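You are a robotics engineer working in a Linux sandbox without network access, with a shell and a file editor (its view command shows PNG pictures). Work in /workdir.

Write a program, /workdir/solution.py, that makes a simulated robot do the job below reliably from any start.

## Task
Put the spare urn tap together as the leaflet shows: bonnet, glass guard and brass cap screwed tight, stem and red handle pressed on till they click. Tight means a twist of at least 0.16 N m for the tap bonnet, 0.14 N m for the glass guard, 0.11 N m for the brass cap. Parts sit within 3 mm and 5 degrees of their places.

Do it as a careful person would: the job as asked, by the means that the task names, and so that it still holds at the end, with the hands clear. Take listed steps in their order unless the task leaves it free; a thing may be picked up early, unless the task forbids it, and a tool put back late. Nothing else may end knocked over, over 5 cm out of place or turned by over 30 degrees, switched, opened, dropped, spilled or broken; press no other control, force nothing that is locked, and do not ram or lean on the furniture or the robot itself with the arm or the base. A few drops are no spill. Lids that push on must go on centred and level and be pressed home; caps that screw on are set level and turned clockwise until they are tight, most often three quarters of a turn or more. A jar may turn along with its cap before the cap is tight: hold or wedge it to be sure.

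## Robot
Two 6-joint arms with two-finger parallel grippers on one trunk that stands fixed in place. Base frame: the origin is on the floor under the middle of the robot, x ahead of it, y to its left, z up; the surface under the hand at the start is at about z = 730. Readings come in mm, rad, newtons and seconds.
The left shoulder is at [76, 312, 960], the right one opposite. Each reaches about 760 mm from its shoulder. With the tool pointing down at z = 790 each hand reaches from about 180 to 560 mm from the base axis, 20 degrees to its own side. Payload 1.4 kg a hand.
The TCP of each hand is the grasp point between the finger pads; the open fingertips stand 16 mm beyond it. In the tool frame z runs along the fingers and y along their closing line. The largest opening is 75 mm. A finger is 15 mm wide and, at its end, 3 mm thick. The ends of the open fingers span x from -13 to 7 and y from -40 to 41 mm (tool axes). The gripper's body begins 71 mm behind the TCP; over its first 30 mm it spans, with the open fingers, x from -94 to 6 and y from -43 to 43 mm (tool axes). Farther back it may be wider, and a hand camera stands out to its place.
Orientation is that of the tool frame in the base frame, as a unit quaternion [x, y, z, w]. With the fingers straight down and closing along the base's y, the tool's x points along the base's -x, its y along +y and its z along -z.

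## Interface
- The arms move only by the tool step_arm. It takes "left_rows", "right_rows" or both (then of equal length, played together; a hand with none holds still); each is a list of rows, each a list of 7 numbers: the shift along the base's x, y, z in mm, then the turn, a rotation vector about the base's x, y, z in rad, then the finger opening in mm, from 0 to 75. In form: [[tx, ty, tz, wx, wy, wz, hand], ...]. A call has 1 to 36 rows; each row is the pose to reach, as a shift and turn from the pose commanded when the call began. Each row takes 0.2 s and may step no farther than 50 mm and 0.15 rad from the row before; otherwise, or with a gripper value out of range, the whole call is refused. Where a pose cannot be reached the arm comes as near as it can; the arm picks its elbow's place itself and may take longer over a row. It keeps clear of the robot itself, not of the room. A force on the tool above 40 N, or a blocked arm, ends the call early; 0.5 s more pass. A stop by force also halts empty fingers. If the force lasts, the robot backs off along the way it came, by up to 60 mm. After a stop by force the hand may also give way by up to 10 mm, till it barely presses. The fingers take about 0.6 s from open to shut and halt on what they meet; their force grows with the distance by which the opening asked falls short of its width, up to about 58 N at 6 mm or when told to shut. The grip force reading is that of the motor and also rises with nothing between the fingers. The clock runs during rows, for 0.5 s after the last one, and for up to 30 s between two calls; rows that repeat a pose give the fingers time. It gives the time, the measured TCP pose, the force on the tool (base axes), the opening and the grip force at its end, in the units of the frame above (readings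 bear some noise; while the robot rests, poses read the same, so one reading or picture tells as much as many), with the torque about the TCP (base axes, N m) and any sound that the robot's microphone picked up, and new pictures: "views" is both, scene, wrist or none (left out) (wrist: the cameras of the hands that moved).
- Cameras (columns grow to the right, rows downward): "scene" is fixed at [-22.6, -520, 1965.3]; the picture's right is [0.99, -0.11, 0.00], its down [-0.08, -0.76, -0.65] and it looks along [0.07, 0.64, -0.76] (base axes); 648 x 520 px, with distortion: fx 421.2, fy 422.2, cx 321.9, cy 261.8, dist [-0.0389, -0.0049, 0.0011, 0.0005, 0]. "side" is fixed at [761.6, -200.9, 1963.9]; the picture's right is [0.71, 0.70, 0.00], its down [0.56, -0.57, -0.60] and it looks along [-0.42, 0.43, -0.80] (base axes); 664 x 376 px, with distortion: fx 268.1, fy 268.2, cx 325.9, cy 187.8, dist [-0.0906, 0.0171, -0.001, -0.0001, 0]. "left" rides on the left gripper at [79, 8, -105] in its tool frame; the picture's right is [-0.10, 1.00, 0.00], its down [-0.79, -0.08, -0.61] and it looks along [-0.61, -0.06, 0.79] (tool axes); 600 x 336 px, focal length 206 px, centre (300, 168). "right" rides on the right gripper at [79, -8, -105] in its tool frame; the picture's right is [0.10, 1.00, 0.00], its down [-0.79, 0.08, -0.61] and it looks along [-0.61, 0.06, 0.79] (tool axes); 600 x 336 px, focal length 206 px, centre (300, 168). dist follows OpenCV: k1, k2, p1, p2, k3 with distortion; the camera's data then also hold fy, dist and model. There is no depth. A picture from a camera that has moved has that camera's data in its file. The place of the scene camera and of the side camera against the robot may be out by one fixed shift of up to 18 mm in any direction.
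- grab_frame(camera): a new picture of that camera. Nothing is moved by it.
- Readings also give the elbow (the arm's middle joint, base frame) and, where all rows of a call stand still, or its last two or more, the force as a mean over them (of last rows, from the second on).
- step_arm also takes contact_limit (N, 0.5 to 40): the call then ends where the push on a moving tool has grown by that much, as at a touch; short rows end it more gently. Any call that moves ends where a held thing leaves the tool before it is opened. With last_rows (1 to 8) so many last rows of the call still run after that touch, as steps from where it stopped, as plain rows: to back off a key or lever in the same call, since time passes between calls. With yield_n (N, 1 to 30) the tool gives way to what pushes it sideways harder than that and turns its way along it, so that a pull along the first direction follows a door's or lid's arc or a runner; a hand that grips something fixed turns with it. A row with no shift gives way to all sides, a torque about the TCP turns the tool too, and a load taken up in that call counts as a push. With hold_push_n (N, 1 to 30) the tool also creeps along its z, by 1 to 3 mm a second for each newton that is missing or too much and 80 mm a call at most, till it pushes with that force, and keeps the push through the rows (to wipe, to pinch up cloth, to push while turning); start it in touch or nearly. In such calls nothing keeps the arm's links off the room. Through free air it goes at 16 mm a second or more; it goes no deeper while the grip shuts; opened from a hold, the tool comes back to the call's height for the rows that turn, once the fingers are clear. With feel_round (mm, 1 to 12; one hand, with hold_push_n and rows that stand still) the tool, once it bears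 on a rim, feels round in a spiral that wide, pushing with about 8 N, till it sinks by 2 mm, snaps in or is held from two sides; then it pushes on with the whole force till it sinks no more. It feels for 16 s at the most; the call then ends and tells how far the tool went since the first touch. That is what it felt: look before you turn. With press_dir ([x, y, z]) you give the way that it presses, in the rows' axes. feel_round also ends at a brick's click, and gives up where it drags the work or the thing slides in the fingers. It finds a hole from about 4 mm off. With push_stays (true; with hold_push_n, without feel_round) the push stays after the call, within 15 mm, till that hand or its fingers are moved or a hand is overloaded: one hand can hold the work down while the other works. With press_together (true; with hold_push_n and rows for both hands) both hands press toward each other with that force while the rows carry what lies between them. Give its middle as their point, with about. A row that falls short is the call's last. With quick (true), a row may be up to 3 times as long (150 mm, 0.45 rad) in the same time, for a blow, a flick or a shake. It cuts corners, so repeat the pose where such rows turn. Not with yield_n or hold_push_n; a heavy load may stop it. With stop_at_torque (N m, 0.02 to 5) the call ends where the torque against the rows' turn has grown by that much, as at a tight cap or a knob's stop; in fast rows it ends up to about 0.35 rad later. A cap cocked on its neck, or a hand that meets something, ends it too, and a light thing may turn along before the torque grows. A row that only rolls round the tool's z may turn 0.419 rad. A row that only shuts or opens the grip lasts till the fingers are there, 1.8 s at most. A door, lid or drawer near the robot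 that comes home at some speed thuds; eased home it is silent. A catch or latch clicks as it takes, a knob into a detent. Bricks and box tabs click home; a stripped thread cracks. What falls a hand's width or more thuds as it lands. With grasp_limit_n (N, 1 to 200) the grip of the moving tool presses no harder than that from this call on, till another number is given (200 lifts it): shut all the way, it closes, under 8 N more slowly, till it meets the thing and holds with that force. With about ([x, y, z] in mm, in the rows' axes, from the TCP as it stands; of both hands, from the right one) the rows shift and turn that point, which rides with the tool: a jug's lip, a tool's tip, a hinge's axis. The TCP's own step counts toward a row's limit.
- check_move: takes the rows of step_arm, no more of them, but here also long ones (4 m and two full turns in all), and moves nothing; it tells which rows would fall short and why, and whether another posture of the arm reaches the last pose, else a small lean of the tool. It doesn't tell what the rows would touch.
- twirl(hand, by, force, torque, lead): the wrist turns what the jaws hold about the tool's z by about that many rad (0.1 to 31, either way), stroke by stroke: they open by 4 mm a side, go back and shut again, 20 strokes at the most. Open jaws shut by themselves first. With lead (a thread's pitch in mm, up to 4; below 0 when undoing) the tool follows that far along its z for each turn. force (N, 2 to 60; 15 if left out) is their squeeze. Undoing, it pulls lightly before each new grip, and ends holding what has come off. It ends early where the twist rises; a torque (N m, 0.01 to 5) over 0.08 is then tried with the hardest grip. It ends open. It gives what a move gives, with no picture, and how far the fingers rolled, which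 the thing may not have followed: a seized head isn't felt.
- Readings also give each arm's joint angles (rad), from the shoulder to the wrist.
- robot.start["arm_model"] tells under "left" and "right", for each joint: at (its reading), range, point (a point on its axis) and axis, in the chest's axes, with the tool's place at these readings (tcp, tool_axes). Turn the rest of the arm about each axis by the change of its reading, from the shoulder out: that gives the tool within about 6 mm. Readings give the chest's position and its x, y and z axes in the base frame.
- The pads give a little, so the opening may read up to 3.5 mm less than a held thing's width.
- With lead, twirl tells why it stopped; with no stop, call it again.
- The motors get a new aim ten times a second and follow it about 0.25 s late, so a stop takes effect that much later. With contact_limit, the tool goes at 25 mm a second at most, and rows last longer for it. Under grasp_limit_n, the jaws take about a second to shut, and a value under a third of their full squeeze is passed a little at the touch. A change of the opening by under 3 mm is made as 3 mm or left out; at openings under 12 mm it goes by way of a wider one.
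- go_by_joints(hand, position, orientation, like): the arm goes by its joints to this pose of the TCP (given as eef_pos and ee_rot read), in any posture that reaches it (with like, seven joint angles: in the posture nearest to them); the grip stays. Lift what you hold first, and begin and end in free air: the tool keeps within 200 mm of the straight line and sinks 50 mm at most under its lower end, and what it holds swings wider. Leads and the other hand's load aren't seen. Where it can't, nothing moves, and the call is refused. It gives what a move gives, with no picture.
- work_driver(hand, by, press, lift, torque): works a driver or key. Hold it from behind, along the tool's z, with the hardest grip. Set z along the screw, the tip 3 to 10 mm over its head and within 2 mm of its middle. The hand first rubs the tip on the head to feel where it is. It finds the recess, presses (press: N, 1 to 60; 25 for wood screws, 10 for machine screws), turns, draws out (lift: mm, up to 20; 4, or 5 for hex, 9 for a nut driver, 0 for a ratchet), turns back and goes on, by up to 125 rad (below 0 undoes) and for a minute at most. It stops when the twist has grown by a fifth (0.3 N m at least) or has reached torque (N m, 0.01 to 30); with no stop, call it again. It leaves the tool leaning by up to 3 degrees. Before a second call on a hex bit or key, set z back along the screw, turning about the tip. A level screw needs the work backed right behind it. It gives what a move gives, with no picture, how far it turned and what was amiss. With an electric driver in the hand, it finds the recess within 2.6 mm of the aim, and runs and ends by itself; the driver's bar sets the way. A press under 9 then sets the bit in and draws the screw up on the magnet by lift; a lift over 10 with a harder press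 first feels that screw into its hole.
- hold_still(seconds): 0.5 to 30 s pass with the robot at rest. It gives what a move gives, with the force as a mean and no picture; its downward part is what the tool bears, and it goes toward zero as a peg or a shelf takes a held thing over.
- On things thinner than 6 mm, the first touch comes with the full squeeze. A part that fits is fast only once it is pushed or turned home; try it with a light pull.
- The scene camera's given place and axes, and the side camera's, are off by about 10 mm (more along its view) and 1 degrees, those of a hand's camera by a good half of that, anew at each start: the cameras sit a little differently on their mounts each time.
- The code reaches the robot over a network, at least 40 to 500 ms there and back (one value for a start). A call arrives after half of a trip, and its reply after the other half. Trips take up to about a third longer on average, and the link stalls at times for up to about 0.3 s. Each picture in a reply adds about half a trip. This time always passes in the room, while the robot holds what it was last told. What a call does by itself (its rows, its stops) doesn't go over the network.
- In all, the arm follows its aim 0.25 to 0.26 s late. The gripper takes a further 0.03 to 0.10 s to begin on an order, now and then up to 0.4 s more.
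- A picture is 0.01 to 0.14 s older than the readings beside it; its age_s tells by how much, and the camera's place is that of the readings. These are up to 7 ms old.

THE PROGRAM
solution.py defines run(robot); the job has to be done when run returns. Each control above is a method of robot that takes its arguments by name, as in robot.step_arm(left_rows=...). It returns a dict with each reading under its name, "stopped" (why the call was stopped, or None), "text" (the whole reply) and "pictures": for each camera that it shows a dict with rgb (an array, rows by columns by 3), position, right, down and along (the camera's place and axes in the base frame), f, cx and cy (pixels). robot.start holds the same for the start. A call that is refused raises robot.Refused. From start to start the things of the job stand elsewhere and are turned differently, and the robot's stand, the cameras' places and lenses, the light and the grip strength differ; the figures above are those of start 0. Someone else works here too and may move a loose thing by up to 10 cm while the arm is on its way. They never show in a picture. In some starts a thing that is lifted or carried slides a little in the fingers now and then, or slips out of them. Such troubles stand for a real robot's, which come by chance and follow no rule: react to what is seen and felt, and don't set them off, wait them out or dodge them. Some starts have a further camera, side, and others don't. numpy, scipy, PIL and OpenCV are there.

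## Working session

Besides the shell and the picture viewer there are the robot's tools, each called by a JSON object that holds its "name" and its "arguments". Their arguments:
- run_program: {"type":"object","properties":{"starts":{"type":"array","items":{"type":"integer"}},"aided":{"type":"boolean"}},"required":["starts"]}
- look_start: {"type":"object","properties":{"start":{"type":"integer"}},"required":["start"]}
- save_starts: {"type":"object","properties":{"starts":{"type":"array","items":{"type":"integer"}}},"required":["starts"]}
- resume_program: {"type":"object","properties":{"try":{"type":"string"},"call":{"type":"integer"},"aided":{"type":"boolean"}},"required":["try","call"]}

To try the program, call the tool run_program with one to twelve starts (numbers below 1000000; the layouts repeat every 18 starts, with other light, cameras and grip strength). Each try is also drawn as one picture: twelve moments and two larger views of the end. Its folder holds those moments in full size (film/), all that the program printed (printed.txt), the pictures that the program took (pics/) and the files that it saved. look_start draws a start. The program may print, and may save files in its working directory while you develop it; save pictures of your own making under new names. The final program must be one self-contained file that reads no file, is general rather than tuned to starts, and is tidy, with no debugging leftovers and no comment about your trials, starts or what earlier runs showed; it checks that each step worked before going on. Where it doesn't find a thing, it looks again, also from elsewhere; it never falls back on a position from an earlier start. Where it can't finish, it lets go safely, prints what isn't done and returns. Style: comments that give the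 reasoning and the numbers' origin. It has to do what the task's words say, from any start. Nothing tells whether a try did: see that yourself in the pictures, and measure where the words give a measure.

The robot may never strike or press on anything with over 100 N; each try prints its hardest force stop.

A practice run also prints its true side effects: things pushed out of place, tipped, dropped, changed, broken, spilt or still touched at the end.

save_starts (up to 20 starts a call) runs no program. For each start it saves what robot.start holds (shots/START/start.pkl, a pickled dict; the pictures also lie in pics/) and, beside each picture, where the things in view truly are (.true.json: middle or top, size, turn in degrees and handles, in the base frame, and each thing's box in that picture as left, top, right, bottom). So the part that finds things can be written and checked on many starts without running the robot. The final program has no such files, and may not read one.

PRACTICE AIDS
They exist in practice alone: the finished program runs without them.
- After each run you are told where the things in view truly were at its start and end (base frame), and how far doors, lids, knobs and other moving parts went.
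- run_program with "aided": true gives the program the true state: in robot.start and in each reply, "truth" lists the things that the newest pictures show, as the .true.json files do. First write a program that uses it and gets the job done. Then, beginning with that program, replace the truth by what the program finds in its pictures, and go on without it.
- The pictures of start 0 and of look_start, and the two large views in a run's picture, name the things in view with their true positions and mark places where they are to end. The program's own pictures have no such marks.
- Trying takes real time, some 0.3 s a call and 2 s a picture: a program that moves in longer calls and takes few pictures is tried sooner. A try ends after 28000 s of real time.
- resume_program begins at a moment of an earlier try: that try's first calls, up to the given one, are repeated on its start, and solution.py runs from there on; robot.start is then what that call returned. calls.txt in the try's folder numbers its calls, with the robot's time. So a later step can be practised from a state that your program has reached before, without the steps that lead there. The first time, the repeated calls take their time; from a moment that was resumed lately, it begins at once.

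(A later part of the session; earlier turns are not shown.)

```bash
cd /workdir; cat src/h_plan.py src/j_handle.py
```

```text
# ----------------------------------------------------------------------------------------------
# The steps of the leaflet, and the choice of how to hold each part
# ----------------------------------------------------------------------------------------------
class Step:
    """How one part is fitted. Heights are in mm above the table.

    neck is the axis that it goes on, and home the height of its middle once it is fitted. gates
    are the tight places on its way down, as (what it meets, that thing's point, the height on
    the part's own axis that meets it). grips are the heights on its axis where it can be held,
    each with a cost. finish is "drop", "click" or "screw"."""

    def __init__(self, name, neck, home, gates, grips, squeeze, finish, tight=0.0):
        self.name, self.neck, self.home, self.gates = name, neck, home, gates
        self.grips, self.squeeze, self.finish, self.tight = grips, squeeze, finish, tight


STEPS = [
    Step("seat", TAP_NECK, 80, [("stand", TAP_NECK, -10)], {9: 0, 6: 0.5}, 12, "drop"),
    Step("stem", TAP_NECK, 105, [("seat", 14.1 * Z, -28.1)],
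         {1: 0, 10: 0, 20: 0.3, -9: 0.3}, 40, "click"),
    Step("spring", TAP_NECK, 105, [("stem", 28.1 * Z, -7.9)], {4: 0, 6: 0.3}, 10, "drop"),
    Step("bonnet", TAP_NECK, 98, [("stem", 28.1 * Z, 15), ("stand", TAP_NECK, -19.9)],
         {-7: 0, 17: 1}, 25, "screw", 0.16),
    Step("handle", TAP_NECK, 147, [("stem", 28.1 * Z, -27.9)], {5: 0, 16: 0.3, -5: 0.3}, 40,
         "click"),
    Step("bush", GLASS_NECK, 91, [("stand", GLASS_NECK, -6.8)], {6: 0}, 10, "drop"),
    Step("tube", GLASS_NECK, 132, [("bush", 6.8 * Z, -45)], {15: 0, 30: 0.2, 0: 0.3}, 15, "drop"),
    Step("guard", GLASS_NECK, 130, [("tube", 45 * Z, -48.3), ("stand", GLASS_NECK, -48.3)],
         {5: 0, 20: 0.3, 33: 0.8}, 35, "screw", 0.14),
    Step("cap", GLASS_NECK, 176, [("guard", 48.3 * Z, -8)], {3: 0}, 25, "screw", 0.11)]
HOMES = {"stand": 0, **{step.name: step.home for step in STEPS}}
SPINS = np.array([pose(axes=turn(a * Z)) for a in np.arange(0, 360, 10) * DEG])
FREE_PLACES = np.array([(300, y, TABLE) for y in (0, 170, -170, 300, -300)])  # before the boards
REGRASP = 3.0  # the cost of setting a part down and taking it anew


def backed(T, share=1.0):
    """A pose on the way by which the fingers come to a part and leave it: back and up."""
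    T = T.copy()
    T[..., :3, 3] += share * (30 * Z - 20 * T[..., :3, 2])
    return T


class Grasp:
    """A way to hold a part. held is the part's pose in the tool's frame, but for its spin."""

    def __init__(self, arm, held, width, cost=0.0):
        self.arm, self.held, self.width, self.cost = arm, held, width, cost
        self.opening = width + 8
        # Pads and rubber give, and a part that is met at a slant turns.
        self.least = 0.7 * width - 1 if abs(held[1, 2]) < 0.2 else 4

    @classmethod
    def all(cls, arms, step):
        """The pads close across the part's axis, whose lower end leans from the fingers' way
        toward the camera. The deeper the part lies between the pads, the safer it is."""
        skin, grasps = PARTS[step.name].skin, []
        for height, cost in step.grips.items():
            for spin in SPINS[:10:9] if step.name == "handle" else SPINS[:1]:
                width = np.ptp(skin[abs(skin[:, 2] - height) < 5] @ spin[1, :3])
                hand = bulk(round(width))
                for lean, depth in product(np.arange(-172.5, 180, 7.5), (8, 11, 13.5)):
                    held = pose((-1.5, 0, depth), turn((lean + 180) * DEG * Y)) @ pose(
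                        -height * Z) @ spin
                    # A wider section must stay clear, even if the grip is 2 mm off.
                    if min(hand.distance(carry(held, skin + off * Z)).min() for off in (-2, 2)) > -1:
                        grasps += [cls(arm, held, width, cost + (depth - 8) / 8) for arm in arms]
        return grasps

    @classmethod
    def askew(cls, arms, shape):
        """Grasps that meet a part at a slant or on its ends, to fetch it where no other fits."""
        grasps = []
        for lean, skew in product(np.arange(-177, 180, 4), range(-75, 91, 15)):
            held = pose((-1.5, 0, 13), turn(skew * DEG * Z) @ turn(lean * DEG * Y))
            points = carry(held, shape.skin)
            points = points[(abs(points[:, 0] + 4) < 12) & (points[:, 2] < 17)]
            width = 2 * abs(points[:, 1]).max()
            if width < 62 and bulk(round(width)).distance(carry(held, shape.skin)).min() > -1:
                cost = 4 * abs(np.sin(2 * skew * DEG))
                grasps += [cls(arm, held, width, cost) for arm in arms]
        return grasps

    def tools(self, P, spins=SPINS):
        """The tool's poses with the part at P (one pose or a stack), for each spin."""
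        return P[..., None, :, :] @ spins @ inv(self.held)

    def strain(self, tools):
        """The cost of tool poses by the joints, the table and the robot's own body alone."""
        chain = self.arm.chain
        q = chain.solve(tools)
        room = chain.room(q)
        corners = bulk(round(self.opening)).hull @ tools[..., :3, :3].swapaxes(-1, -2)
        corners += tools[..., None, :3, 3]
        low = np.minimum(corners[..., 2].min(-1) - TABLE, off_beam(corners) - 10)
        cost = 0.2 / np.maximum(room, 0.01) + 0.5 * q[..., 4] ** 2 + 0.1 * q[..., 5] ** 2
        return np.where((room > 0.08) & (low > 0.5), cost, np.inf)

    def crowding(self, T, things):
        """The cost of the hand's nearness to things, at T and on its way there."""
        cost = 0.0
        for at in (T, backed(T, 0.3), backed(T)):
            for thing in things:
                gap = self.arm.clearance(at, self.opening, [thing], floor=0)
                if thing.shape in BOARDS:  # the fingertips may come close to what a part lies on
                    gap = min(gap + 3.5, 2 + self.arm.clearance(
                        at, self.opening, [thing], floor=0, above=TABLE + BOARD_TOP + 2))
                if thing.holder is not None and norm((thing.place - T[:3, 3])[:2]) > 35:
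                    gap -= 6  # the other neck's parts are near the hand's top, which strays more
                if gap < (-4 if thing.name in PARTS and thing.holder is None else 2):
                    return np.inf
                cost = max(cost, max(0, 6 - gap) ** 2 / 8)
        return cost

    def best(self, poses, things, spins=SPINS, limit=np.inf):
        """The cheapest spin for holding the part at all these poses: its cost, and the tool's
        pose at the last of them."""
        tools = self.tools(np.array(poses), spins)
        strain = self.strain(np.concatenate([tools, backed(tools[-1:])])).max(0)
        best = np.inf, None
        for k in np.argsort(strain):
            if strain[k] >= min(limit, best[0]):
                break
            cost = strain[k] + self.crowding(tools[-1, k], things)
            if cost < best[0]:
                best = cost, tools[-1, k]
        return best


class Plan:
    """How a part gets from where it lies to its place: in one grasp, or by way of the table.

    The necks are far out, so the hand must lean forward there by 30 degrees or more. A part that
    can't be taken in such a grasp is first laid on the free table, turned to suit."""

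    def __init__(self, bench, step):
        self.bench, self.step, self.part = bench, step, bench.parts[step.name]
        self.things = bench.obstacles(self.part)
        self.grasps = Grasp.all(bench.arms, step)
        self.spins = SPINS[::18] if step.name == "handle" else SPINS
        self.places = [place for place in FREE_PLACES if all(
            thing.shape.distance(carry(inv(thing.T), [place]))[0] > 60 for thing in self.things)]
        self.rests = self.free_rests()
        own = np.array([grasp.cost for grasp in self.grasps])[:, None]
        self.rest_costs = np.array([grasp.strain(grasp.tools(self.rests, self.spins)).min(1)
                                    for grasp in self.grasps]) + own
        self.final = np.array([self.fitting(grasp)[0] for grasp in self.grasps])
        self.to_go = self.final
        for _ in range(3):
            self.worth = REGRASP + (self.rest_costs + self.to_go[:, None]).min(0)
            self.to_go = np.minimum(self.final, (self.rest_costs + self.worth).min(1))

    def free_rests(self):
        """Poses in which the part can be left on the free table in front of the boards."""
        corners = self.part.shape.corners
        ways = [turn(a * Z) @ turn(np.pi / 2 * Y) @ turn(np.pi / 2 * Z)
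                for a in np.arange(0, 360, 30) * DEG]
        if np.ptp(corners[:, 2]) < 1.5 * np.ptp(corners[:, 0]):
            ways.append(np.eye(3))
        return np.array([pose(place - (corners @ R[2]).min() * Z, R) for R in ways
                         for place in self.places])

    def at_height(self, height):
        return self.bench.stand.T @ pose([*self.step.neck[:2], height])

    def lowest(self, grasp):
        """The height of the part's middle when it is home or the fingers are on the neck."""
        if self.step.finish == "screw":  # it goes over its neck
            return self.step.home
        tips = carry(inv(grasp.held), gripper(round(grasp.width)).corners)
        tips = tips[norm(tips[:, :2], axis=1) < 30]
        return max(self.step.home, self.step.neck[2] + 2 - tips[:, 2].min())

    def fitting(self, grasp):
        """The cost of fitting the part in this grasp, and the tool's pose at the end of it."""
        lean = angle(-grasp.held[:3, 2], Z)
        if lean > 100 * DEG or abs(grasp.held[1, 2]) > 0.5:
            return np.inf, None
        thing, point, meets = self.step.gates[-1]
        depth = HOMES[thing] + point[2] - meets - self.lowest(grasp)
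        if depth < 2:  # it would be let go before it is in
            return np.inf, None
        thing, point, _ = self.step.gates[0]
        top = HOMES[thing] + point[2] - self.part.shape.corners[:, 2].min()
        cost, T = grasp.best([self.at_height(top + 20), self.at_height(self.lowest(grasp))],
                             self.things, self.spins)
        return cost + lean ** 2 + 2 / depth, T

    def take(self, to_lay=False):
        """The grasp to take the part in, and the tool's pose for it."""
        best = self.cheapest(
            self.grasps, (self.rest_costs + self.worth).min(1) if to_lay else self.to_go)
        if best[1] is None:
            grasps = Grasp.askew(self.bench.arms, self.part.shape)
            best = self.cheapest(grasps, np.zeros(len(grasps)))
        if best[1] is None:
            raise Trouble(f"no hand can take the {self.part.name} where it lies")
        self.cost = best[0]
        return best[1:]

    def cheapest(self, grasps, to_go):
        """The least cost of taking the part and going on, with that grasp and the tool's pose."""
        poses = np.array([shifted(self.part.T, 35 * Z), self.part.T])
        bounds = to_go + [grasp.cost + grasp.strain(grasp.tools(poses, self.spins)).max(0).min()
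                          for grasp in grasps]
        best = np.inf, None, None
        for k in np.argsort(bounds):
            if bounds[k] >= best[0]:
                break
            grasp, rest = grasps[k], to_go[k] + grasps[k].cost
            cost, T = grasp.best(poses, self.things, self.spins, best[0] - rest)
            if cost + rest < best[0]:
                best = cost + rest, grasp, T
        return best

    def leave(self, grasp):
        """The cost of going on by way of the table, and the tool's pose for setting down."""
        best = np.inf, None
        for k in np.argsort(self.worth):
            cost, T = grasp.best([self.rests[k]], self.things, self.spins, best[0] - self.worth[k])
            if cost + self.worth[k] < best[0]:
                best = cost + self.worth[k], T
        return best if best[1] is not None else (30.0, self.tip_out(grasp))

    def tip_out(self, grasp):
        """The tool's pose that brings the part lowest, if it can't be laid flat in this grasp."""
        arm, choices = grasp.arm, []
        corners = np.vstack([bulk(round(grasp.opening)).hull, carry(grasp.held, self.part.shape.hull)])
        for place, tilt in product(self.places, np.arange(-30, 50, 7.5) * DEG):
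            R = facing(arm.azimuth(place), tilt)
            T = pose(place + (1 - (corners @ R[2]).min()) * Z, R)
            choices.append(((T @ grasp.held)[2, 3] + grasp.strain(T), T))
        return min(choices, key=lambda choice: choice[0])[1]

    def upright(self, P):
        """The grasps from above or from the side of the part as it stands at P, and the tool's
        poses and their strain for each spin."""
        for grasp in self.grasps:
            if grasp.held[2, 2] < -0.2:
                tools = grasp.tools(P, self.spins)
                yield grasp, tools, grasp.strain(np.array([tools, backed(tools)])).max(0)

    def pushing(self):
        """The grasp, and the tool's pose, in which a push strains the soft wrist least."""
        # The pads square the handle up best by its flat faces, hence the cost of the width.
        choices = [(grasp.cost + cost + grasp.width / 5
                    + grasp.arm.chain.leverage(T, self.part.place) / 20, grasp, T)
                   for grasp, tools, strain in self.upright(self.part.T)
                   for T, cost in zip(tools, strain) if cost < np.inf]
        best = np.inf, None, None
        for cost, grasp, T in sorted(choices, key=lambda choice: choice[0]):
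            if cost < best[0]:
                best = min(best, (cost + grasp.crowding(T, self.things), grasp, T),
                           key=lambda choice: choice[0])
        if best[1] is None:
            raise Trouble(f"no hand can press on the {self.part.name}")
        return best[1:]

    def turning(self):
        """The grasp that allows the longest stroke, and the tool's poses along it, clockwise."""
        def longest(costs):
            runs = [list(takewhile(lambda k: costs[k] < 4, range(first, first - 12, -1)))
                    for first in range(len(costs))]
            run = min(runs, key=lambda run: sum(costs[k] / 6 - 1 for k in run))
            return sum(costs[k] / 6 - 1 for k in run), run

        choices = [(longest(strain)[0] + 2 * grasp.cost, grasp, tools, strain)
                   for grasp, tools, strain in self.upright(self.at_height(self.step.home - 2))]
        best = 0, None, []
        for bound, grasp, tools, strain in sorted(choices, key=lambda choice: choice[0])[:40]:
            if bound < best[0] - 0.5:
                cost, run = longest([cost + grasp.crowding(T, self.things) if cost < 4 else cost
                                     for T, cost in zip(tools, strain)])
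                best = min(best, (cost + 2 * grasp.cost, grasp, tools[run]),
                           key=lambda choice: choice[0])
        if len(best[2]) < 3:
            raise Trouble(f"no hand can turn the {self.part.name}")
        return best[1:]
# ----------------------------------------------------------------------------------------------
# Taking and laying down parts
# ----------------------------------------------------------------------------------------------
def slack(arm, shift, rotation):
    """The doubt of a part between the pads, which leave it free only in their own plane."""
    return spread([shift, 0.1, shift], rotation * np.array([0.15, 1, 0.15]), arm.T[:3, :3])


def see_held(bench, view, part):
    """Fits a held part, also as it would be if it had swung between the pads."""
    tool = part.holder.T
    starts = [turned_about(part.T, tool[:3, 3] + 10 * tool[:3, 2], turn(a * DEG * tool[:3, 1]))
              for a in (0, -9, 9)]
    return bench.sight(view, part, 0.6 * plainness(part), starts)


def clasp(part, grasp, squeeze):
    """Shuts the fingers on a part."""
    arm = grasp.arm
    arm.grip(0, squeeze)
    if not grasp.least < arm.opening < grasp.width + 2.5:
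        let_go(arm)
        raise Trouble(f"the fingers missed the {part.name}")


def let_go(arm):
    """Opens the hand and draws it back."""
    for part in arm.load:
        part.put(part.T, spread(1, 2))
    arm.grip(arm.opening + 9)
    arm.slide(backed(arm.T), step=10)


def reach_for(bench, part, grasp, T):
    """Brings the open fingers round a part, looking again and again, as it may be moved."""
    arm, planned, loose = grasp.arm, part.T, part.holder is None

    def goal(share):
        R = swing(planned[:3, 2], part.T[:3, 2]) @ T[:3, :3]
        return backed(pose(part.place - R @ grasp.held[:3, 3], R), share)

    def seen():
        part.loosen(spread(0.5, 1) if loose else spread(0.1, 0.3))
        view = bench.look(arm)
        if bench.sight(view, part, 0.55 * plainness(part)).good or not loose:
            return True
        # It may have rolled; and with no fixture in sight, the hand may be a centimetre off.
        part.loosen(spread([5, 5, 2], 3))
        starts = [shifted(part.T, shift) for shift in box((-9, 0, 9), (-9, 0, 9), (0,))]
        return bench.sight(view, part, 0.8 * plainness(part), starts).good

    go(arm, goal(1), grasp.opening)
    there = seen()
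    if there:
        arm.slide(goal(0.45), step=10)
        there = seen()
    if not there:
        arm.slide(goal(1), step=10)
        raise Trouble(f"the {part.name} is not where it was")
    arm.glide(goal(0.12), step=5)
    seen()
    # A thin part that lies is held best with the fingertips right down on what it lies on.
    deeper = 2 * (abs(part.T[2, 2]) < 0.7 and grasp.width < 18)
    if not arm.glide(shifted(goal(0), -deeper * Z), step=2.5):
        arm.relax()  # pressing would drag the board along


def take(bench, part, grasp, T, squeeze):
    arm = grasp.arm
    reach_for(bench, part, grasp, T)
    clasp(part, grasp, squeeze)
    held = inv(arm.T) @ part.T  # the pads square it up and centre it
    square = [0, 1, 0] if abs(held[1, 2]) > 0.9 else [1, 0, 1]
    held[:3, :3] = swing(held[:3, 2], held[:3, 2] * square) @ held[:3, :3]
    held[1, 3] = 0
    part.put(arm.T @ held, slack(arm, 1, 3), arm)
    arm.slide(shifted(arm.T, 35 * Z), step=8)
    inspect(bench, part)


def inspect(bench, part):
    """Looks at how the part sits in the hand."""
    part.loosen(slack(part.holder, 1, 3))
    see_held(bench, bench.look(part.holder), part)


def lay(bench, part, T):
    """Sets the part down on the table."""
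    arm = part.holder
    go(arm, shifted(T, 20 * Z))
    inspect(bench, part)
    above = carry(part.T, part.shape.corners)[:, 2].min() - TABLE
    if not arm.glide(shifted(arm.T, -(above + 1.5) * Z), step=4):
        arm.relax()
    let_go(arm)
```

```bash
cd /workdir; cat src/k_fit.py src/l_finish.py src/m_job.py src/z_main.py; cat exp/devlib.py exp/all.py build.sh
```

```text
# ----------------------------------------------------------------------------------------------
# Fitting a part
# ----------------------------------------------------------------------------------------------
# Tries, in mm along and across the own camera's line of sight, along which it judges worst. The
# tightest gate, the bush's, takes a part from about half a millimetre off.
PECKS = [(0, 0), (0, 0), (0.9, 0), (-0.9, 0), (0, 0.9), (0, -0.9), (1.8, 0), (-1.8, 0), (0, 1.7),
         (0, -1.7), (2.8, 0), (-2.8, 0)]
PITCH, THREAD = 2.0, 6.0  # mm that the threads lead in a turn, and in all


class Stuck(Trouble):
    """A part does not go on in the way that it is held."""


class Fitting:
    """Brings a part that is in the hand down onto its neck, with both hands' cameras watching."""

    def __init__(self, plan, grasp, T):
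        self.plan, self.bench, self.step, self.part = plan, plan.bench, plan.step, plan.part
        self.grasp, self.arm, self.axes = grasp, grasp.arm, T[:3, :3]
        self.observer = None

    @property
    def height(self):
        return self.part.place[2] - self.bench.stand.place[2]

    def gate(self, number):
        """A gate's place, and the height of the part's middle as it gets there."""
        name, point, meets = self.step.gates[number]
        place = carry(self.bench.thing(name).T, point)
        return place, place[2] - self.bench.stand.place[2] - meets

    def tool(self, height, over):
        """The tool's pose with the part upright at this height, over that point."""
        held = self.part.local
        R = swing(self.axes @ held[:3, 2], self.bench.stand.T[:3, 2]) @ self.axes
        return pose([*over[:2], self.bench.stand.place[2] + height] - R @ held[:3, 3], R)

    def post_observer(self, place):
        """The hand's own camera can't tell distance well; the other one looks from the side."""
        bench, other = self.bench, self.bench.other(self.arm)
        own = unit((place - self.arm.camera.place) * [1, 1, 0])
        points = place + lathe([(-3, 8), (10, 8), (20, 8)], sides=4)

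        def merit(sights):
            return abs(np.cross(own, sights)[:, 2]) * np.exp(-((sights[:, 2] + 0.45) / 0.5) ** 2)

        other.grip(0)
        if go_to_see(other, points, merit, [bench.thing(gate[0]) for gate in self.step.gates]):
            self.observer = other

    def watch(self, shift=0.5):
        bench, part = self.bench, self.part
        part.loosen(slack(self.arm, shift, 2 * shift))
        for arm in filter(None, (self.observer, self.arm)):
            view = bench.look(arm)
            for name, _, _ in self.step.gates:
                if name in PARTS:
                    bench.sight(view, bench.parts[name], 0.7 * plainness(bench.parts[name]))
            see_held(bench, view, part)

    def approach(self):
        place, _ = self.gate(0)
        top = place[2] - self.bench.stand.place[2] - self.part.shape.corners[:, 2].min()
        go(self.arm, self.tool(top + 20, place))
        inspect(self.bench, self.part)
        self.arm.slide(self.tool(top + 10, place))
        self.post_observer(place)
        self.watch(2)

    def descend(self, place, meets, until):
        """Goes down through a gate. A few newtons slide a part into the chamfer; much more than
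        half the squeeze would turn it between the pads."""
        arm, push = self.arm, min(6, 0.45 * self.step.squeeze)
        if arm.glide(self.tool(meets + 1, place)):
            arm.settle(self.tool(self.height, place))
        if arm.sink(self.tool(max(until, meets - 3), place), 2, push):
            arm.sink(shifted(arm.T, (until - self.height) * Z), 3, push)
        arm.relax()

    def enter(self, number, rest, beyond):
        """Passes a gate, after which the part is to come to rest at that height; it is pushed a
        little beyond. If it comes to stand on the rim, it is lifted and tried a little beside."""
        arm = self.arm
        for along, across in PECKS:
            place, meets = self.gate(number)
            arm.glide(self.tool(meets + 3, place), touch=np.inf if self.height < meets else TOUCH)
            self.watch()
            place, meets = self.gate(number)
            sight = unit((place - arm.camera.place) * [1, 1, 0])
            self.descend(place + along * sight + across * np.cross(Z, sight), meets, rest - beyond)
            self.watch()
            if self.height < meets - min(5, 0.6 * (meets - rest)) and norm(
                    (self.part.place - self.gate(number)[0])[:2]) < 3:
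                return
        raise Stuck(f"the {self.part.name} does not go into its place")

    def release(self):
        """Lets go; the part is then upright on its neck, and only its height is unsure."""
        bench, part = self.bench, self.part
        part.put(self.plan.at_height(self.height), spread([0.3, 0.3, 2], 1), bench.stand)
        let_go(self.arm)

    def run(self):
        self.approach()
        last, finish = len(self.step.gates) - 1, self.step.finish
        for number in range(last):
            self.enter(number, self.gate(number + 1)[1] + 4, 0)
        self.enter(last, self.plan.lowest(self.grasp) + THREAD * (finish == "screw"),
                   {"drop": 0, "click": 2, "screw": THREAD}[finish])
        self.release()
# ----------------------------------------------------------------------------------------------
# Pressing and screwing a part home, and checking it
# ----------------------------------------------------------------------------------------------
def gauge(plan, anew=False, strict=1.0):
    """How far above its home a part on its neck is seen to be; None if it isn't seen there. With
    anew, the cameras don't look from where they are."""
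    bench, part, step = plan.bench, plan.part, plan.step
    heights = np.arange(step.home, max(part.place[2] - bench.stand.place[2], step.home) + 4, 4)
    points = carry(plan.at_height(step.home), lathe([(part.shape.corners[:, 2].max(), 8)], sides=8))
    least = strict * (0.3 if part.name == "spring" else 0.4)  # an empty neck gives up to 0.15

    def seen(arm):
        doubt = spread([0.3, 0.3, 3 + len(heights)], 1)
        part.put(plan.at_height(heights.mean()), doubt, bench.stand)
        return bench.sight(bench.look(arm), part, least, map(plan.at_height, heights)).good

    def merit(sights):
        return np.exp(-((sights[:, 2] + 0.55) / 0.3) ** 2)  # some 35 degrees down

    arms = sorted(bench.arms, key=lambda arm: norm(arm.camera.place - part.place))
    near = [arm for arm in arms if norm(arm.camera.place - part.place) < 240 and not anew]
    if any(map(seen, near)) or any(
            go_to_see(arm, points, merit, bench.parts.values()) and seen(arm) for arm in arms):
        return part.place[2] - bench.stand.place[2] - step.home
    return None


def regrip(plan, grasp, T, squeeze):
    """Takes hold of a part that is on its neck."""
    reach_for(plan.bench, plan.part, grasp, T)
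    clasp(plan.part, grasp, squeeze)
    plan.bench.stand.loosen(on_table(2, 3))  # what comes next may shift it


def press(plan):
    """Presses harder and harder, straight down, till the part is heard to snap on."""
    bench, part = plan.bench, plan.part
    grasp, T = plan.pushing()
    regrip(plan, grasp, T, 200)
    arm, snaps = grasp.arm, bench.snaps
    rest, point = arm.aim, arm.reading[:3, 3] + part.place - arm.place
    for force in range(5, 60, 4):
        reply = arm.play(line(arm.aim, arm.chain.pressing(rest, point, force), 5, 0.03))
        if bench.snaps > snaps or reply["stopped"] or arm.force[2] > 35:  # the arm stops at 40 N
            break
    if not reply["stopped"]:
        arm.play(line(arm.aim, rest, 8, 0.05))
    let_go(arm)
    if bench.snaps == snaps:
        raise Trouble(f"the {part.name} did not click")


def screw(plan):
    """Turns the part clockwise, stroke by stroke, till it is tight.

    The hand leans, so it goes round the part's axis on a cone. The grip is light enough to slip
    at about 0.6 N m, before the stand would turn along. A hand that meets something feels a twist
    too, so only one that comes early in a stroke counts."""
    bench, part, step = plan.bench, plan.part, plan.step
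    grasp, tools = plan.turning()
    regrip(plan, grasp, tools[0], step.squeeze)
    arm, stroke = grasp.arm, 10 * (len(tools) - 1)
    first, lead = arm.T, twist_to(arm.reading_at(arm.T), arm.aim)
    axis, travel = part.place, max(0, part.place[2] - bench.stand.place[2] - step.home)
    turned = 0

    def orders(angles, push):
        """The orders for these angles (degrees) from the stroke's start, pressing with push."""
        sunk = min(travel, PITCH * turned / 360) * Z
        poses = [shifted(turned_about(first, axis, turn(-a * DEG * Z)), -sunk) for a in angles]
        aims = [moved(arm.reading_at(T), lead) for T in poses]
        return [arm.chain.pressing(aim, aim[:3, 3] + axis - T[:3, 3], push)
                for aim, T in zip(aims, poses)]

    def angle_now():
        return -turn_of(arm.T[:3, :3] @ first[:3, :3].T)[2] / DEG

    def twist():
        """The torque on the hand about the part's axis; the wrist's friction adds up to 0.15."""
        return arm.torque[2] + np.cross(arm.place - axis, arm.force)[2] / 1000

    while turned < 360 * (travel / PITCH + 2):
        arm.play(orders([0], 5))
        stopped = arm.play(orders(range(5, stroke + 1, 5), 5), stop_at_torque=0.25)["stopped"]
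        at = angle_now()
        turned += at
        if stopped:  # it is tight if it resists for some degrees more
            twists = []
            for more in (3, 6, 9):
                arm.play(line(arm.aim, orders([at + more], 3)[0], 10, 0.05))
                twists.append(twist())
            if np.median(twists) > step.tight + 0.17:
                if at < 35:
                    arm.play(line(arm.aim, orders([angle_now()], 0)[0], 10, 0.05))
                    return let_go(arm)
                stroke = max(40, int(at) - 20)
        at = angle_now()
        arm.play(line(arm.aim, orders([at], 0)[0], 10, 0.05))
        arm.grip(grasp.opening)
        arm.play(orders(np.linspace(at, 0, int(abs(at) / 6) + 2)[1:], 0))
        clasp(part, grasp, step.squeeze)
    let_go(arm)
    raise Trouble(f"the {part.name} does not get tight")
# ----------------------------------------------------------------------------------------------
# The job
# ----------------------------------------------------------------------------------------------
def bring(bench, step, to_lay=False):
    """Takes the part, and either fits it or lays it where it can be taken in a better way."""
    part = bench.parts[step.name]
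    if part.holder is None:
        locate(bench, part)
    plan = Plan(bench, step)
    if part.holder is None:
        take(bench, part, *plan.take(to_lay), step.squeeze)
    grasp = Grasp(part.holder, part.local, part.holder.opening + 1)
    (fit_cost, fit_pose), (lay_cost, lay_pose) = plan.fitting(grasp), plan.leave(grasp)
    if fit_cost < lay_cost + 1 and not to_lay:
        Fitting(plan, grasp, fit_pose).run()
    else:
        lay(bench, part, lay_pose)


def finish(bench, step):
    """Brings a part that is on its neck home, and checks that it is."""
    plan = Plan(bench, step)
    part, high = plan.part, gauge(plan)
    if high is None:
        on_neck = part.T
        bench.lose(part)
        try:
            locate(bench, part)
        except Trouble:  # it is nowhere else, so a poorer sight of it on the neck will do
            part.put(on_neck, spread(1, 1), bench.stand)
            high = gauge(plan, strict=0.6)
    if high is None:
        if part.holder is not None:
            bench.lose(part)
        raise Trouble(f"the {step.name} is not on its neck")
    if step.finish == "click":
        press(plan)
    else:
        if step.finish == "screw":
            screw(plan)
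            high = gauge(plan) or 0
        if high > 3 and (gauge(plan, anew=True) or 0) > 3:
            if step.finish == "drop":  # it is taken off, to be fitted anew
                take(bench, part, *plan.pushing(), step.squeeze)
            raise Trouble(f"the {step.name} sits {high:.0f} mm too high")
    part.put(shifted(part.T, (bench.stand.place[2] + step.home - part.place[2]) * Z),
             spread(0.4, 0.7), bench.stand)


def put_aside(bench, step):
    """Moves a part off its board. The light board gives a little whenever a part is taken from
    it, and that is enough to set the guard rolling over its edge and off the table."""
    part = bench.parts[step.name]
    for _ in range(4):
        try:
            if part.holder is None and part.known and all(
                    board.shape.distance(carry(inv(board.T) @ part.T, part.shape.corners)).min() > 6
                    for board in bench.boards):
                return
            bring(bench, step, to_lay=True)
        except Trouble as trouble:
            print(f"Setback: {trouble}.")


def assemble(bench, step):
    part, setbacks, stuck = bench.parts[step.name], 0, False
    for _ in range(16):
        try:
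            if part.holder is bench.stand:
                return finish(bench, step)
            bring(bench, step, to_lay=stuck and part.holder is not None)
            stuck = False
        except Trouble as trouble:
            print(f"Setback: {trouble}.")
            setbacks, stuck = setbacks + 1, stuck or isinstance(trouble, Stuck)
            if setbacks > 6:
                raise
    raise Trouble(f"the {step.name} could not be brought to its place")
def clear_away(bench):
    """Lays down what a hand still holds, and takes both hands away from the work."""
    for arm in bench.arms:
        try:
            for part in arm.load:
                plan = Plan(bench, next(step for step in STEPS if step.name == part.name))
                lay(bench, part, plan.leave(Grasp(arm, part.local, arm.opening + 1))[1])
            go(arm, home(arm))
        except (Trouble, bench.robot.Refused) as trouble:
            print(f"While clearing away: {trouble}.")


def run(robot):
    bench, left = Bench(robot), list(STEPS)
    try:
        survey(bench)
        while left:
            if left[0].name == "bush":
                put_aside(bench, STEPS[7])
            assemble(bench, left[0])
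            print(f"The {left.pop(0).name} is fitted.")
    except (Trouble, robot.Refused) as trouble:
        print(f"Giving up: {trouble}. Not fitted: {', '.join(step.name for step in left)}.")
    clear_away(bench)
# ---- development only: logging and truth
import pickle, builtins, traceback, time, resource
cv2.setNumThreads(0)
_f=open('out.txt','a')
def print(*a): 'is fitted' in a[0] or say('TROUBLE',*a)
def say(*a): builtins.print(*a,file=_f,flush=True)
np.set_printoptions(suppress=True,precision=2,linewidth=200)
TRUTH={};VIEWS=[];B=[];START=[];RECS=[]
NAMES={'seat':'silicone seat','stem':'tap stem','spring':'tap spring','bonnet':'tap bonnet','handle':'red tap handle','bush':'rubber bush','tube':'sight glass tube','guard':'glass guard','cap':'brass cap','stand':'tap service stand'}
class Spy:
    def __init__(s,robot):
        s.robot=robot;s.start=robot.start;s.Refused=robot.Refused;s.n=0;s.tr(robot.start)
    def tr(s,r):
        for t in r.get('truth',[]) or []:
            o=TRUTH.get(t['name'])
            if o and norm(np.array(o['centre'])-t['centre'])>4 and not any(NAMES[p.name]==t['name'] for a in (B[0].arms if B else []) for p in a.load): say('    TRUTH moved',t['name'],o['centre'],t['centre'],'tilt',t['tilt'])
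            TRUTH[t['name']]=t
    def __getattr__(s,name):
        def f(**k):
            r=getattr(s.robot,name)(**k);s.n+=1;s.last=r
            if name!='grab_frame':
                h=k.get('hand') or ('left' if 'left_rows' in k else 'right');rows=k.get(h+'_rows')
                opt={a:(np.round(b,2).tolist() if not isinstance(b,str) else b) for a,b in k.items() if not a.endswith('_rows') and a!='hand'}
                extra=[l for l in r['text'].split('\n') if l and not l.startswith(('left_','right_','time_s','chest')) and 'joints allow' not in l]
                say(f'  #{s.n} t{r["time_s"]:.0f} {name[:4]} {h[0]}',(len(rows),np.round(rows[-1],1).tolist()) if rows else '',opt or '','p',np.array(r[h+'_eef_pos']),'F',np.array(r[h+'_force']),'T',np.array(r[h+'_torque']),'op',r[h+'_opening'],r[h+'_grasp_force'],r['stopped'] or '',extra or '',lag(h,k,r))
            s.tr(r);return r
        return f
def lag(h,k,r):
    if not B or h+'_rows' not in k: return ''
    a=B[0].arms[h=='right'];t=twist_to(moved(a.aim,np.array(k[h+'_rows'][-1][:6])),read_pose(r,h));return 'lag '+str((t*[1,1,1,57,57,57]).round(1))
def tru(n):
    t=TRUTH.get(NAMES[n]);return t and (t['centre'],t['yaw'],t['tilt'])
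def show(T): return f'{T[:3,3].round(1)} z{T[:3,2].round(2)} yaw{heading(T[:3,0])/DEG:.1f}'
def keep(view,name,items=(),c=None,r=60,size=400):
    im=np.clip(255*(np.maximum(view.image,0)/1.35)**0.7,0,255).astype('uint8')[...,::-1].copy()
    if c is None: s=size/600*1.5;M=np.array([[-s,0,599*s],[0,-s,335*s]]);wh=(int(600*s),int(336*s))
    else:
        d=norm(c-view.T[:3,3]);s=size/2/(r*view.f/d);u=view.project(c);M=np.array([[-s,0,size/2+s*u[0]],[0,-s,size/2+s*u[1]]]);wh=(size,size)
    o=cv2.warpAffine(im,M,wh,flags=cv2.INTER_CUBIC)
    for shape,T in items:
        e=Edges(shape,T,view,120 if shape is not STAND else 600)
        for uv,ou in zip(e.uv,e.outer):
            x,y=np.round(M@[uv[0],uv[1],1]).astype(int)
            if 0<=x<o.shape[1] and 0<=y<o.shape[0]: o[y:y+2,x:x+2]=(0,255,0) if ou else (255,0,255)
    VIEWS.append(name);cv2.imwrite(f'v{name}.jpg',o)
def run(robot):
    t0=time.time();START.append({k:v for k,v in robot.start.items()})
    try: main(Spy(robot))
    except Exception: say(traceback.format_exc());builtins.print(traceback.format_exc()[-200:])
    say('real',round(time.time()-t0),'cpu',round(time.process_time()),'MB',resource.getrusage(0).ru_maxrss//1000)
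    if B: refresh(B[0]);pickle.dump(RECS,open('recs.pkl','wb'))
def refresh(b):
    for c in b.cameras:
        if hasattr(c,'rec') and (c.rec['n']>=b.robot.n-12 or b.robot.n<60):
            c.rec['T']=c.T;c.rec['things']={t.name+str(k)*(t.name=='board'):(t.T,t.holder is b.stand) for k,t in enumerate([*b.boards,b.stand,*b.parts.values()]) if t.known}
_bi=Bench.__init__
def _b(self,robot): _bi(self,robot);B.append(self)
Bench.__init__=_b
_snap=Bench.snap
def _s(self,arm):
    refresh(self);v=_snap(self,arm);v.n=self.robot.n;v.side=arm.side;o=self.other(arm);p=self.robot.last['pictures'][arm.side]
    v.rec=dict(n=v.n,side=arm.side,pic={k:p[k] for k in('f','cx','cy')},T=v.T,truth=dict(TRUTH),hands=[(round(2*arm.opening)/2,v.hands[0][1]),(round(o.opening),v.hands[1][1])],tag='',things={});RECS.append(v.rec);v.camera.rec=v.rec;return v
Bench.snap=_s
def checkpoint(b,name):
    th=b.world.things;ix=lambda h:None if h is None else ('a',b.arms.index(h)) if h in b.arms else ('t',th.index(h))
    D=dict(n=b.robot.n,mean=b.world.mean,cov=b.world.cov,things=[(t.name,t.slot,t.local,t.known,ix(t.holder),getattr(t,'leads',[])) for t in th],arms=[(a.aim,a.reading,a.ordered) for a in b.arms],start=START[0],views=[th.index(c) for c in b.cameras],truth=TRUTH)
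    pickle.dump(D,open(f'ck_{name}.pkl','wb'));say('CHECKPOINT',name,'call',b.robot.n)
def restore(robot,path):
    D=pickle.load(open(path,'rb'));now=robot.start;robot.start=D['start'];b=Bench(robot);th=b.world.things;robot.n=D['n'];TRUTH.update(D['truth']);START[0]=D['start']
    for t,(name,slot,local,known,h,leads) in zip(th,D['things']):
        t.slot,t.local,t.known,t.leads=slot,local,known,leads;t.holder=None if h is None else b.arms[h[1]] if h[0]=='a' else th[h[1]]
    b.world.mean,b.world.cov=D['mean'],D['cov']
    for a,(aim,reading,ordered) in zip(b.arms,D['arms']): a.aim,a.reading,a.ordered=aim,reading,ordered;a.note(now)
    b.cameras=[th[k] for k in D['views']];b.last_view=View(D['start']['pictures']['left'],np.eye(4))
    return b
_sight=Bench.sight
def _si(self,view,thing,*a,**k):
    T0=thing.T;f=_sight(self,view,thing,*a,**k)
    if thing.name in PARTS:
        say(f'    sight {view.side[0]} {thing.name} sup{f.support:.2f} seen{f.seen:.2f}','' if f.good else 'BAD','moved',(twist_to(T0,thing.T)*[1,1,1,57,57,57]).round(1),'err',err(self,thing))
        self.stage(view);keep(view,f'{view.n:04d}{view.side[0]}_{thing.name}{f.support:.2f}',[(thing.shape,thing.T)]+[(STAND,self.stand.T)]*bool(norm(thing.place-self.stand.place)<230),thing.place,thing.shape.radius+22,300)
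    return f
Bench.sight=_si
def err(b,thing):
    t=TRUTH.get(NAMES[thing.name]);s=TRUTH.get(NAMES['stand'])
    if not t or not s: return ''
    return f"{(thing.place-carry(b.stand.T,[0,3,46])+s['centre']-t['centre']).round(1)} tilt{angle(thing.T[:3,2],Z)/DEG:.0f}:{t['tilt']} z{t['centre'][2]-730:.0f}"
def al(g): return f'{g.arm.side[0]} a{np.arctan2(-g.held[0,2],-g.held[2,2])/DEG:.0f} {g.held[:3,3].round(0)} w{g.width:.0f}'
def wrapm(cls,name,after):
    o=getattr(cls,name)
    def f(self,*a,**k): r=o(self,*a,**k);after(self,r,*a);return r
    setattr(cls,name,f)
def wrapf(name,after):
    o=globals()[name]
    def f(*a,**k): r=o(*a,**k);after(r,*a);return r
    globals()[name]=f
def tz(n):
    t=tru(n);s=TRUTH.get(NAMES['stand'])
    if not t: return ''
    c,sn=np.cos(s['yaw']*DEG),np.sin(s['yaw']*DEG);d=np.array(t[0])-s['centre'];nk=next(x for x in STEPS if x.name==n).neck
    return f"true({c*d[0]+sn*d[1]:.0f},{-sn*d[0]+c*d[1]+3-nk[1]:.0f},z{t[0][2]-730:.0f} yaw{wrap((t[1]-s['yaw'])*DEG)/DEG:.0f} tilt{t[2]})"
def ev(*a): say('EV',f'#{B[0].robot.n}',*a)
wrapm(Plan,'take',lambda s,r,*a:ev('take',al(r[0]),f'cost{s.cost:.1f}'))
wrapm(Plan,'pushing',lambda s,r:ev('pushing',al(r[0])))
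wrapm(Plan,'turning',lambda s,r:ev('turning',al(r[0]),len(r[1])))
wrapm(Fitting,'descend',lambda s,r,place,meets,until:ev('descend',s.height<meets-2.5,f'h{s.height:.1f} gate{meets:.1f} until{until:.1f}'))
wrapm(Fitting,'enter',lambda s,r,*a:ev('entered',f'h{s.height:.1f}',tz(s.step.name)))
wrapm(Fitting,'post_observer',lambda s,r,p:ev('observer',s.observer and round(norm(s.observer.camera.place-p)),al(s.grasp)))
wrapm(Fitting,'release',lambda s,r:checkpoint(s.bench,s.step.name+'_on'))
wrapf('locate',lambda r,b,p:ev('located',p.place.round(0),err(b,p)))
wrapf('lay',lambda r,b,p,T:ev('laid'))
wrapf('gauge',lambda r,pl,*a:ev('gauge',r and round(r,1),tz(pl.step.name)))
wrapf('press',lambda r,pl:ev('pressed'))
wrapf('screw',lambda r,pl:ev('screwed'))
def pre(name,before):
    o=globals()[name]
    def f(*a,**k): before(*a);return o(*a,**k)
    globals()[name]=f
pre('assemble',lambda b,st:say('EV =====',st.name));wrapf('assemble',lambda r,b,st:checkpoint(b,st.name))
pre('put_aside',lambda b,st:say('EV ===== aside'));wrapf('put_aside',lambda r,b,st:checkpoint(b,'aside'))
wrapf('survey',lambda r,b:(say([(n,err(b,p) if p.known else None) for n,p in b.parts.items()]),checkpoint(b,'survey')))
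def job(b,steps):
    for st in steps:
        if st.name=='bush': put_aside(b,STEPS[7])
        assemble(b,st)
    say('EV ALL DONE')
def main(robot): real_run(robot)
#!/bin/bash
# ./build.sh exp/eN.py  -> experiment;   ./build.sh -> final
cd /workdir
if [ -n "$1" ]; then for f in src/*.py exp/devlib.py "$@"; do [ $f = src/z_main.py ] && sed "s/^def run(robot)/def real_run(robot)/" $f || cat $f; echo; echo; done > solution.py
else for f in src/*.py; do cat $f; echo; echo; done | sed -e :a -e '/^\n*$/{$d;N;ba' -e '}' > solution.py; fi
python3 -m py_compile solution.py
```

```bash
cd /workdir; cat exp/sum.sh exp/ev.sh exp/brief.py exp/offline.py; cat exp/t_plan2.py; ls runs | tail -8; grep -n "===== guard" runs/023_start11/out.txt; grep -n "^EV\|TROUBLE" runs/023_start11/out.txt | tail -45 | cut -c1-160
```

```text
#!/bin/bash
# sum.sh RUN : only the notable events
/workdir/exp/ev.sh $1 "^EV\|^TROUBLE\|Trouble:\|Error\|^real\|TRUTH moved" "descend True\|observer\|located\|pushing\|turning\|pressed\|screwed\|EV #[0-9]* take\|entered\|laid\|gauge -\?[0-2]\.\|gauge [4-6]\..*z1\(04\|36\|82\) \|gate107\|gate139\|gate186\|TRUTH moved [a-z ]* \[\([0-9]*\)\.0, [-0-9.]*, [89][0-9.]*\] \[[0-9.]*, [-0-9.]*, [89]" | awk '/^=====/{h=h" "substr($2,1,3);next}{if(h!=""){print "="h;h=""};print}' | cut -c1-110
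#!/bin/bash
# ev.sh RUNPREFIX [pattern] [exclude] : event lines of all starts of a run
for d in /workdir/runs/$1*; do echo "## $(basename $d)"; grep -a "${2:-^EV\|^TROUBLE\|Trouble:\|Error\|^real}" $d/out.txt | grep -av "${3:-XXX}" | sed 's/^EV //; s/  */ /g; s/\[ /[/g; s/\. / /g; s/\.\]/]/g; s/TROUBLE Setback:/!!/' | cut -c1-120 | uniq -c | sed 's/^ *1 //'; done
import sys,re
# brief.py run [from] [to] : log without the step lines (only those with contact / stops)
L=open(f'/workdir/runs/{sys.argv[1]}/out.txt').read().split('\n');a=int(sys.argv[2]) if len(sys.argv)>2 else 0;b=int(sys.argv[3]) if len(sys.argv)>3 else 99999;full=len(sys.argv)>4;n=0
for l in L:
    m=re.match(r'  #(\d+)',l)
    if m: n=int(m.group(1))
    if not a<=n<=b: continue
    l=re.sub(r'\[ +','[',re.sub(r' +',' ',l)).replace(' ]',']').replace('-0.0,','0,').replace(' 0.0,',' 0,').replace(', ',',')
    if m and not full:
        F=[float(x) for x in re.search(r'F \[(.*?)\]',l).group(1).split()];T=[float(x) for x in re.search(r'T \[(.*?)\]',l).group(1).split()]
        if abs(F[2])<3.5 and max(map(abs,T))<0.3 and not re.search(r"\[.(?!stops so)[a-z]",l) and re.search(r'op \S+ \S+ (lag|$)',l): continue
    print((f'{n} ' if not m else '')+l[:230])
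exec(open('/workdir/dev.py').read())
NAMES={'seat':'silicone seat','stem':'tap stem','spring':'tap spring','bonnet':'tap bonnet','handle':'red tap handle','bush':'rubber bush','tube':'sight glass tube','guard':'glass guard','cap':'brass cap','stand':'tap service stand'}
class Fake:
    def __init__(s,st): s.start=st
def load(d,name='views.pkl'):
    D=pickle.load(open(f'/workdir/runs/{d}/{name}','rb'));b=Bench(Fake(start(0)))
    b.stand.put(D['stand'],spread(.1,.01))
    for t,T in zip(b.boards,D['boards']): t.put(T,spread(.1,.01))
    vs=[];cache={}
    for e in D['views']:
        v=View(e['pic'],e['T']);v.camera=Thing(b.world,'view',None) if len(vs)<20 else type('C',(),{})()
        if len(vs)<20: v.camera.put(e['T'],spread(.4,.1))
        else: v.camera.T=e['T']
        v.hands=[]
        for so,T in e['hands']:
            k=(len(so),so[0][1].tobytes())
            if k not in cache: cache[k]=Shape(so)
            v.hands.append((cache[k],T))
        v.truth,v.side,v.n,v.tag=e['truth'],e['side'],e['n'],e['tag'];v.arm=0;b.stage(v);vs.append(v)
    return b,vs
def offset(b,tr):
    t=tr[NAMES['stand']];return carry(b.stand.T,[0,3,46])-t['centre']
S7=[1,2,3,5,6,8,10,11,13,14,15,16]
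cv2.setNumThreads(0)
def recs(d):
    R=pickle.load(open(f'/workdir/runs/{d}/recs.pkl','rb'));F=sorted((f for f in glob.glob(f'/workdir/runs/{d}/pics/*t.png')),key=lambda f:int(os.path.basename(f).split('_')[0]))
    for e,f in zip(R[::-1],F[::-1]): e['file']=f;assert e['side'] in f,(f,e['side'])
    return R
def scene(d,rs):
    """bench and views for some records of a run (things as of the last one)"""
    b=Bench(Fake(start(0)));vs=[]
    for k,t in enumerate([*b.boards,b.stand,*b.parts.values()]):
        e=rs[-1]['things'].get(t.name+str(k)*(t.name=='board'))
        if e: t.put(e[0],spread(.1,.01))
    for e in rs:
        v=View({**e['pic'],'rgb':cv2.imread(e['file'])[...,::-1]},e['T']);v.camera=Thing(b.world,'view',None);v.camera.put(e['T'],spread(.3,.07))
        v.hands=[(gripper(e['hands'][0][0]),e['hands'][0][1]),(bulk(e['hands'][1][0]),e['hands'][1][1])];v.truth,v.side,v.n,v.tag=e['truth'],e['side'],e['n'],e['tag'];v.arm=0;vs.append(b.stage(v))
    return b,vs
def ck(d,name):
    """bench from a checkpoint"""
    D=pickle.load(open(f'/workdir/runs/{d}/ck_{name}.pkl','rb'));b=Bench(Fake(D['start']));th=b.world.things
    for t,(nm,slot,local,known,h,leads) in zip(th,D['things']):
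        t.slot,t.local,t.known,t.leads=slot,local,known,leads;t.holder=None if h is None else b.arms[h[1]] if h[0]=='a' else th[h[1]]
    b.world.mean,b.world.cov=D['mean'],D['cov']
    for a,(aim,reading,ordered) in zip(b.arms,D['arms']): a.aim,a.reading,a.ordered,a.opening=aim,reading,ordered,ordered;a.errors=a.chain.error_twists(reading)
    b.cameras=[th[k] for k in D['views']];b.last_view=View(D['start']['pictures']['left'],np.eye(4));b.truth=D['truth'];return b
def alpha(g): return round(np.arctan2(-g.held[0,2],-g.held[2,2])/DEG)
exec(open('/workdir/exp/offline.py').read())
import time
for s in [int(a) for a in sys.argv[1].split(',')]:
    b=Bench(Fake(start(s)));t=[t for t in truth(s) if 'stand' in t['name']][0] if isinstance(truth(s),list) else truth(s)[NAMES['stand']]
    R=turn(t['yaw']*DEG*Z);b.stand.put(pose(np.array(t['centre'])-R@[0,3,46],R),spread(.1,.1))
    out=[]
    for st in STEPS:
        pl=Plan(b,st);p=pl.part;o=f'{st.name[:3]} {pl.final.min():.1f}'
        p.put(pl.at_height(st.home+6*(st.finish=='screw')),spread(1,1),b.stand)
        try:
            if st.finish=='screw': g,tools=pl.turning();o+=f' t{len(tools)}'
            if st.finish=='click': pl.pushing()
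        except Trouble as e: o+=' FAIL'
        out.append(o);p.put(pl.at_height(st.home),spread(1,1),b.stand)
    print(s,b.stand.place[:2].round(),t['yaw'],' | '.join(out),flush=True)
022_start6
022_start7
023_start10
023_start11
023_start3
023_start5
023_start8
023_start9
922:EV ===== guard
762:EV #673 located [ 610. -275.  752.] [-1.  -2.4 -1. ] tilt93:93 z22
763:EV #673 take r a128 [2. 0. 5.] w25 cost5.9
797:EV #705 laid
799:EV ===== bush
804:EV #709 located [ 544. -319.  745.] [-1.2 -2.8 -0.4] tilt1:0 z15
805:EV #709 take r a52 [ 3.  0. 15.] w20 cost4.9
827:EV #730 observer 279 r a53 [ 3. -0. 15.] w16
846:EV #748 descend True h93.6 gate98.2 until95.1
849:EV #750 entered h93.9 true(0,0,z94 yaw-135 tilt3)
854:EV #753 gauge -0.5 true(0,0,z91 yaw-135 tilt0)
856:EV ===== tube
863:EV #759 located [ 476. -299.  785.] [-1.1 -0.9  0.7] tilt1:0 z53
864:EV #759 take r a38 [ 8.  0. 20.] w12 cost1.5
888:EV #782 observer 222 r a37 [ 8. -0. 20.] w13
910:EV #799 descend True h131.4 gate142.3 until132.0
915:EV #801 entered h131.8 true(0,0,z133 yaw-19 tilt0)
920:EV #804 gauge 1.2 true(0,0,z132 yaw-19 tilt0)
922:EV ===== guard
929:EV #810 located [292. 168. 747.] [-4.8 -5.   2.2] tilt75:92 z14
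930:EV #810 take l a52 [ 2.  0. 11.] w25 cost1.9
957:EV #836 observer 224 l a55 [ 5.  0. 13.] w28
1019:EV #892 descend True h146.6 gate225.3 until143.7
1108:EV #975 descend True h145.3 gate225.3 until143.7
1113:EV #977 entered h145.6 true(7,-1,z147 yaw-139 tilt173)
1129:EV #989 descend False h140.8 gate139.7 until130.0
1150:EV #1005 descend False h140.8 gate139.7 until130.0
1177:EV #1027 descend False h141.5 gate139.7 until130.0
1198:EV #1043 descend False h140.9 gate139.7 until130.0
1221:EV #1061 descend False h140.3 gate139.7 until130.0
1242:EV #1077 descend False h140.6 gate139.7 until130.0
1262:EV #1092 descend False h141.4 gate139.7 until130.0
1290:EV #1115 descend False h140.6 gate139.7 until130.0
1310:EV #1130 descend False h140.7 gate139.7 until130.0
1334:EV #1149 descend False h141.2 gate139.7 until130.0
1357:EV #1167 descend False h141.5 gate139.7 until130.0
1382:EV #1187 descend False h141.3 gate139.7 until130.0
1387:TROUBLE Setback: the guard does not go into its place.
1389:TROUBLE Setback: the left arm has no free way.
1390:TROUBLE Setback: the left arm has no free way.
1391:TROUBLE Setback: the left arm has no free way.
1392:TROUBLE Setback: the left arm has no free way.
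1393:TROUBLE Setback: the left arm has no free way.
1394:TROUBLE Setback: the left arm has no free way.
1395:TROUBLE Giving up: the left arm has no free way. Not fitted: guard, cap.
1396:TROUBLE While clearing away: the left arm has no free way.
```

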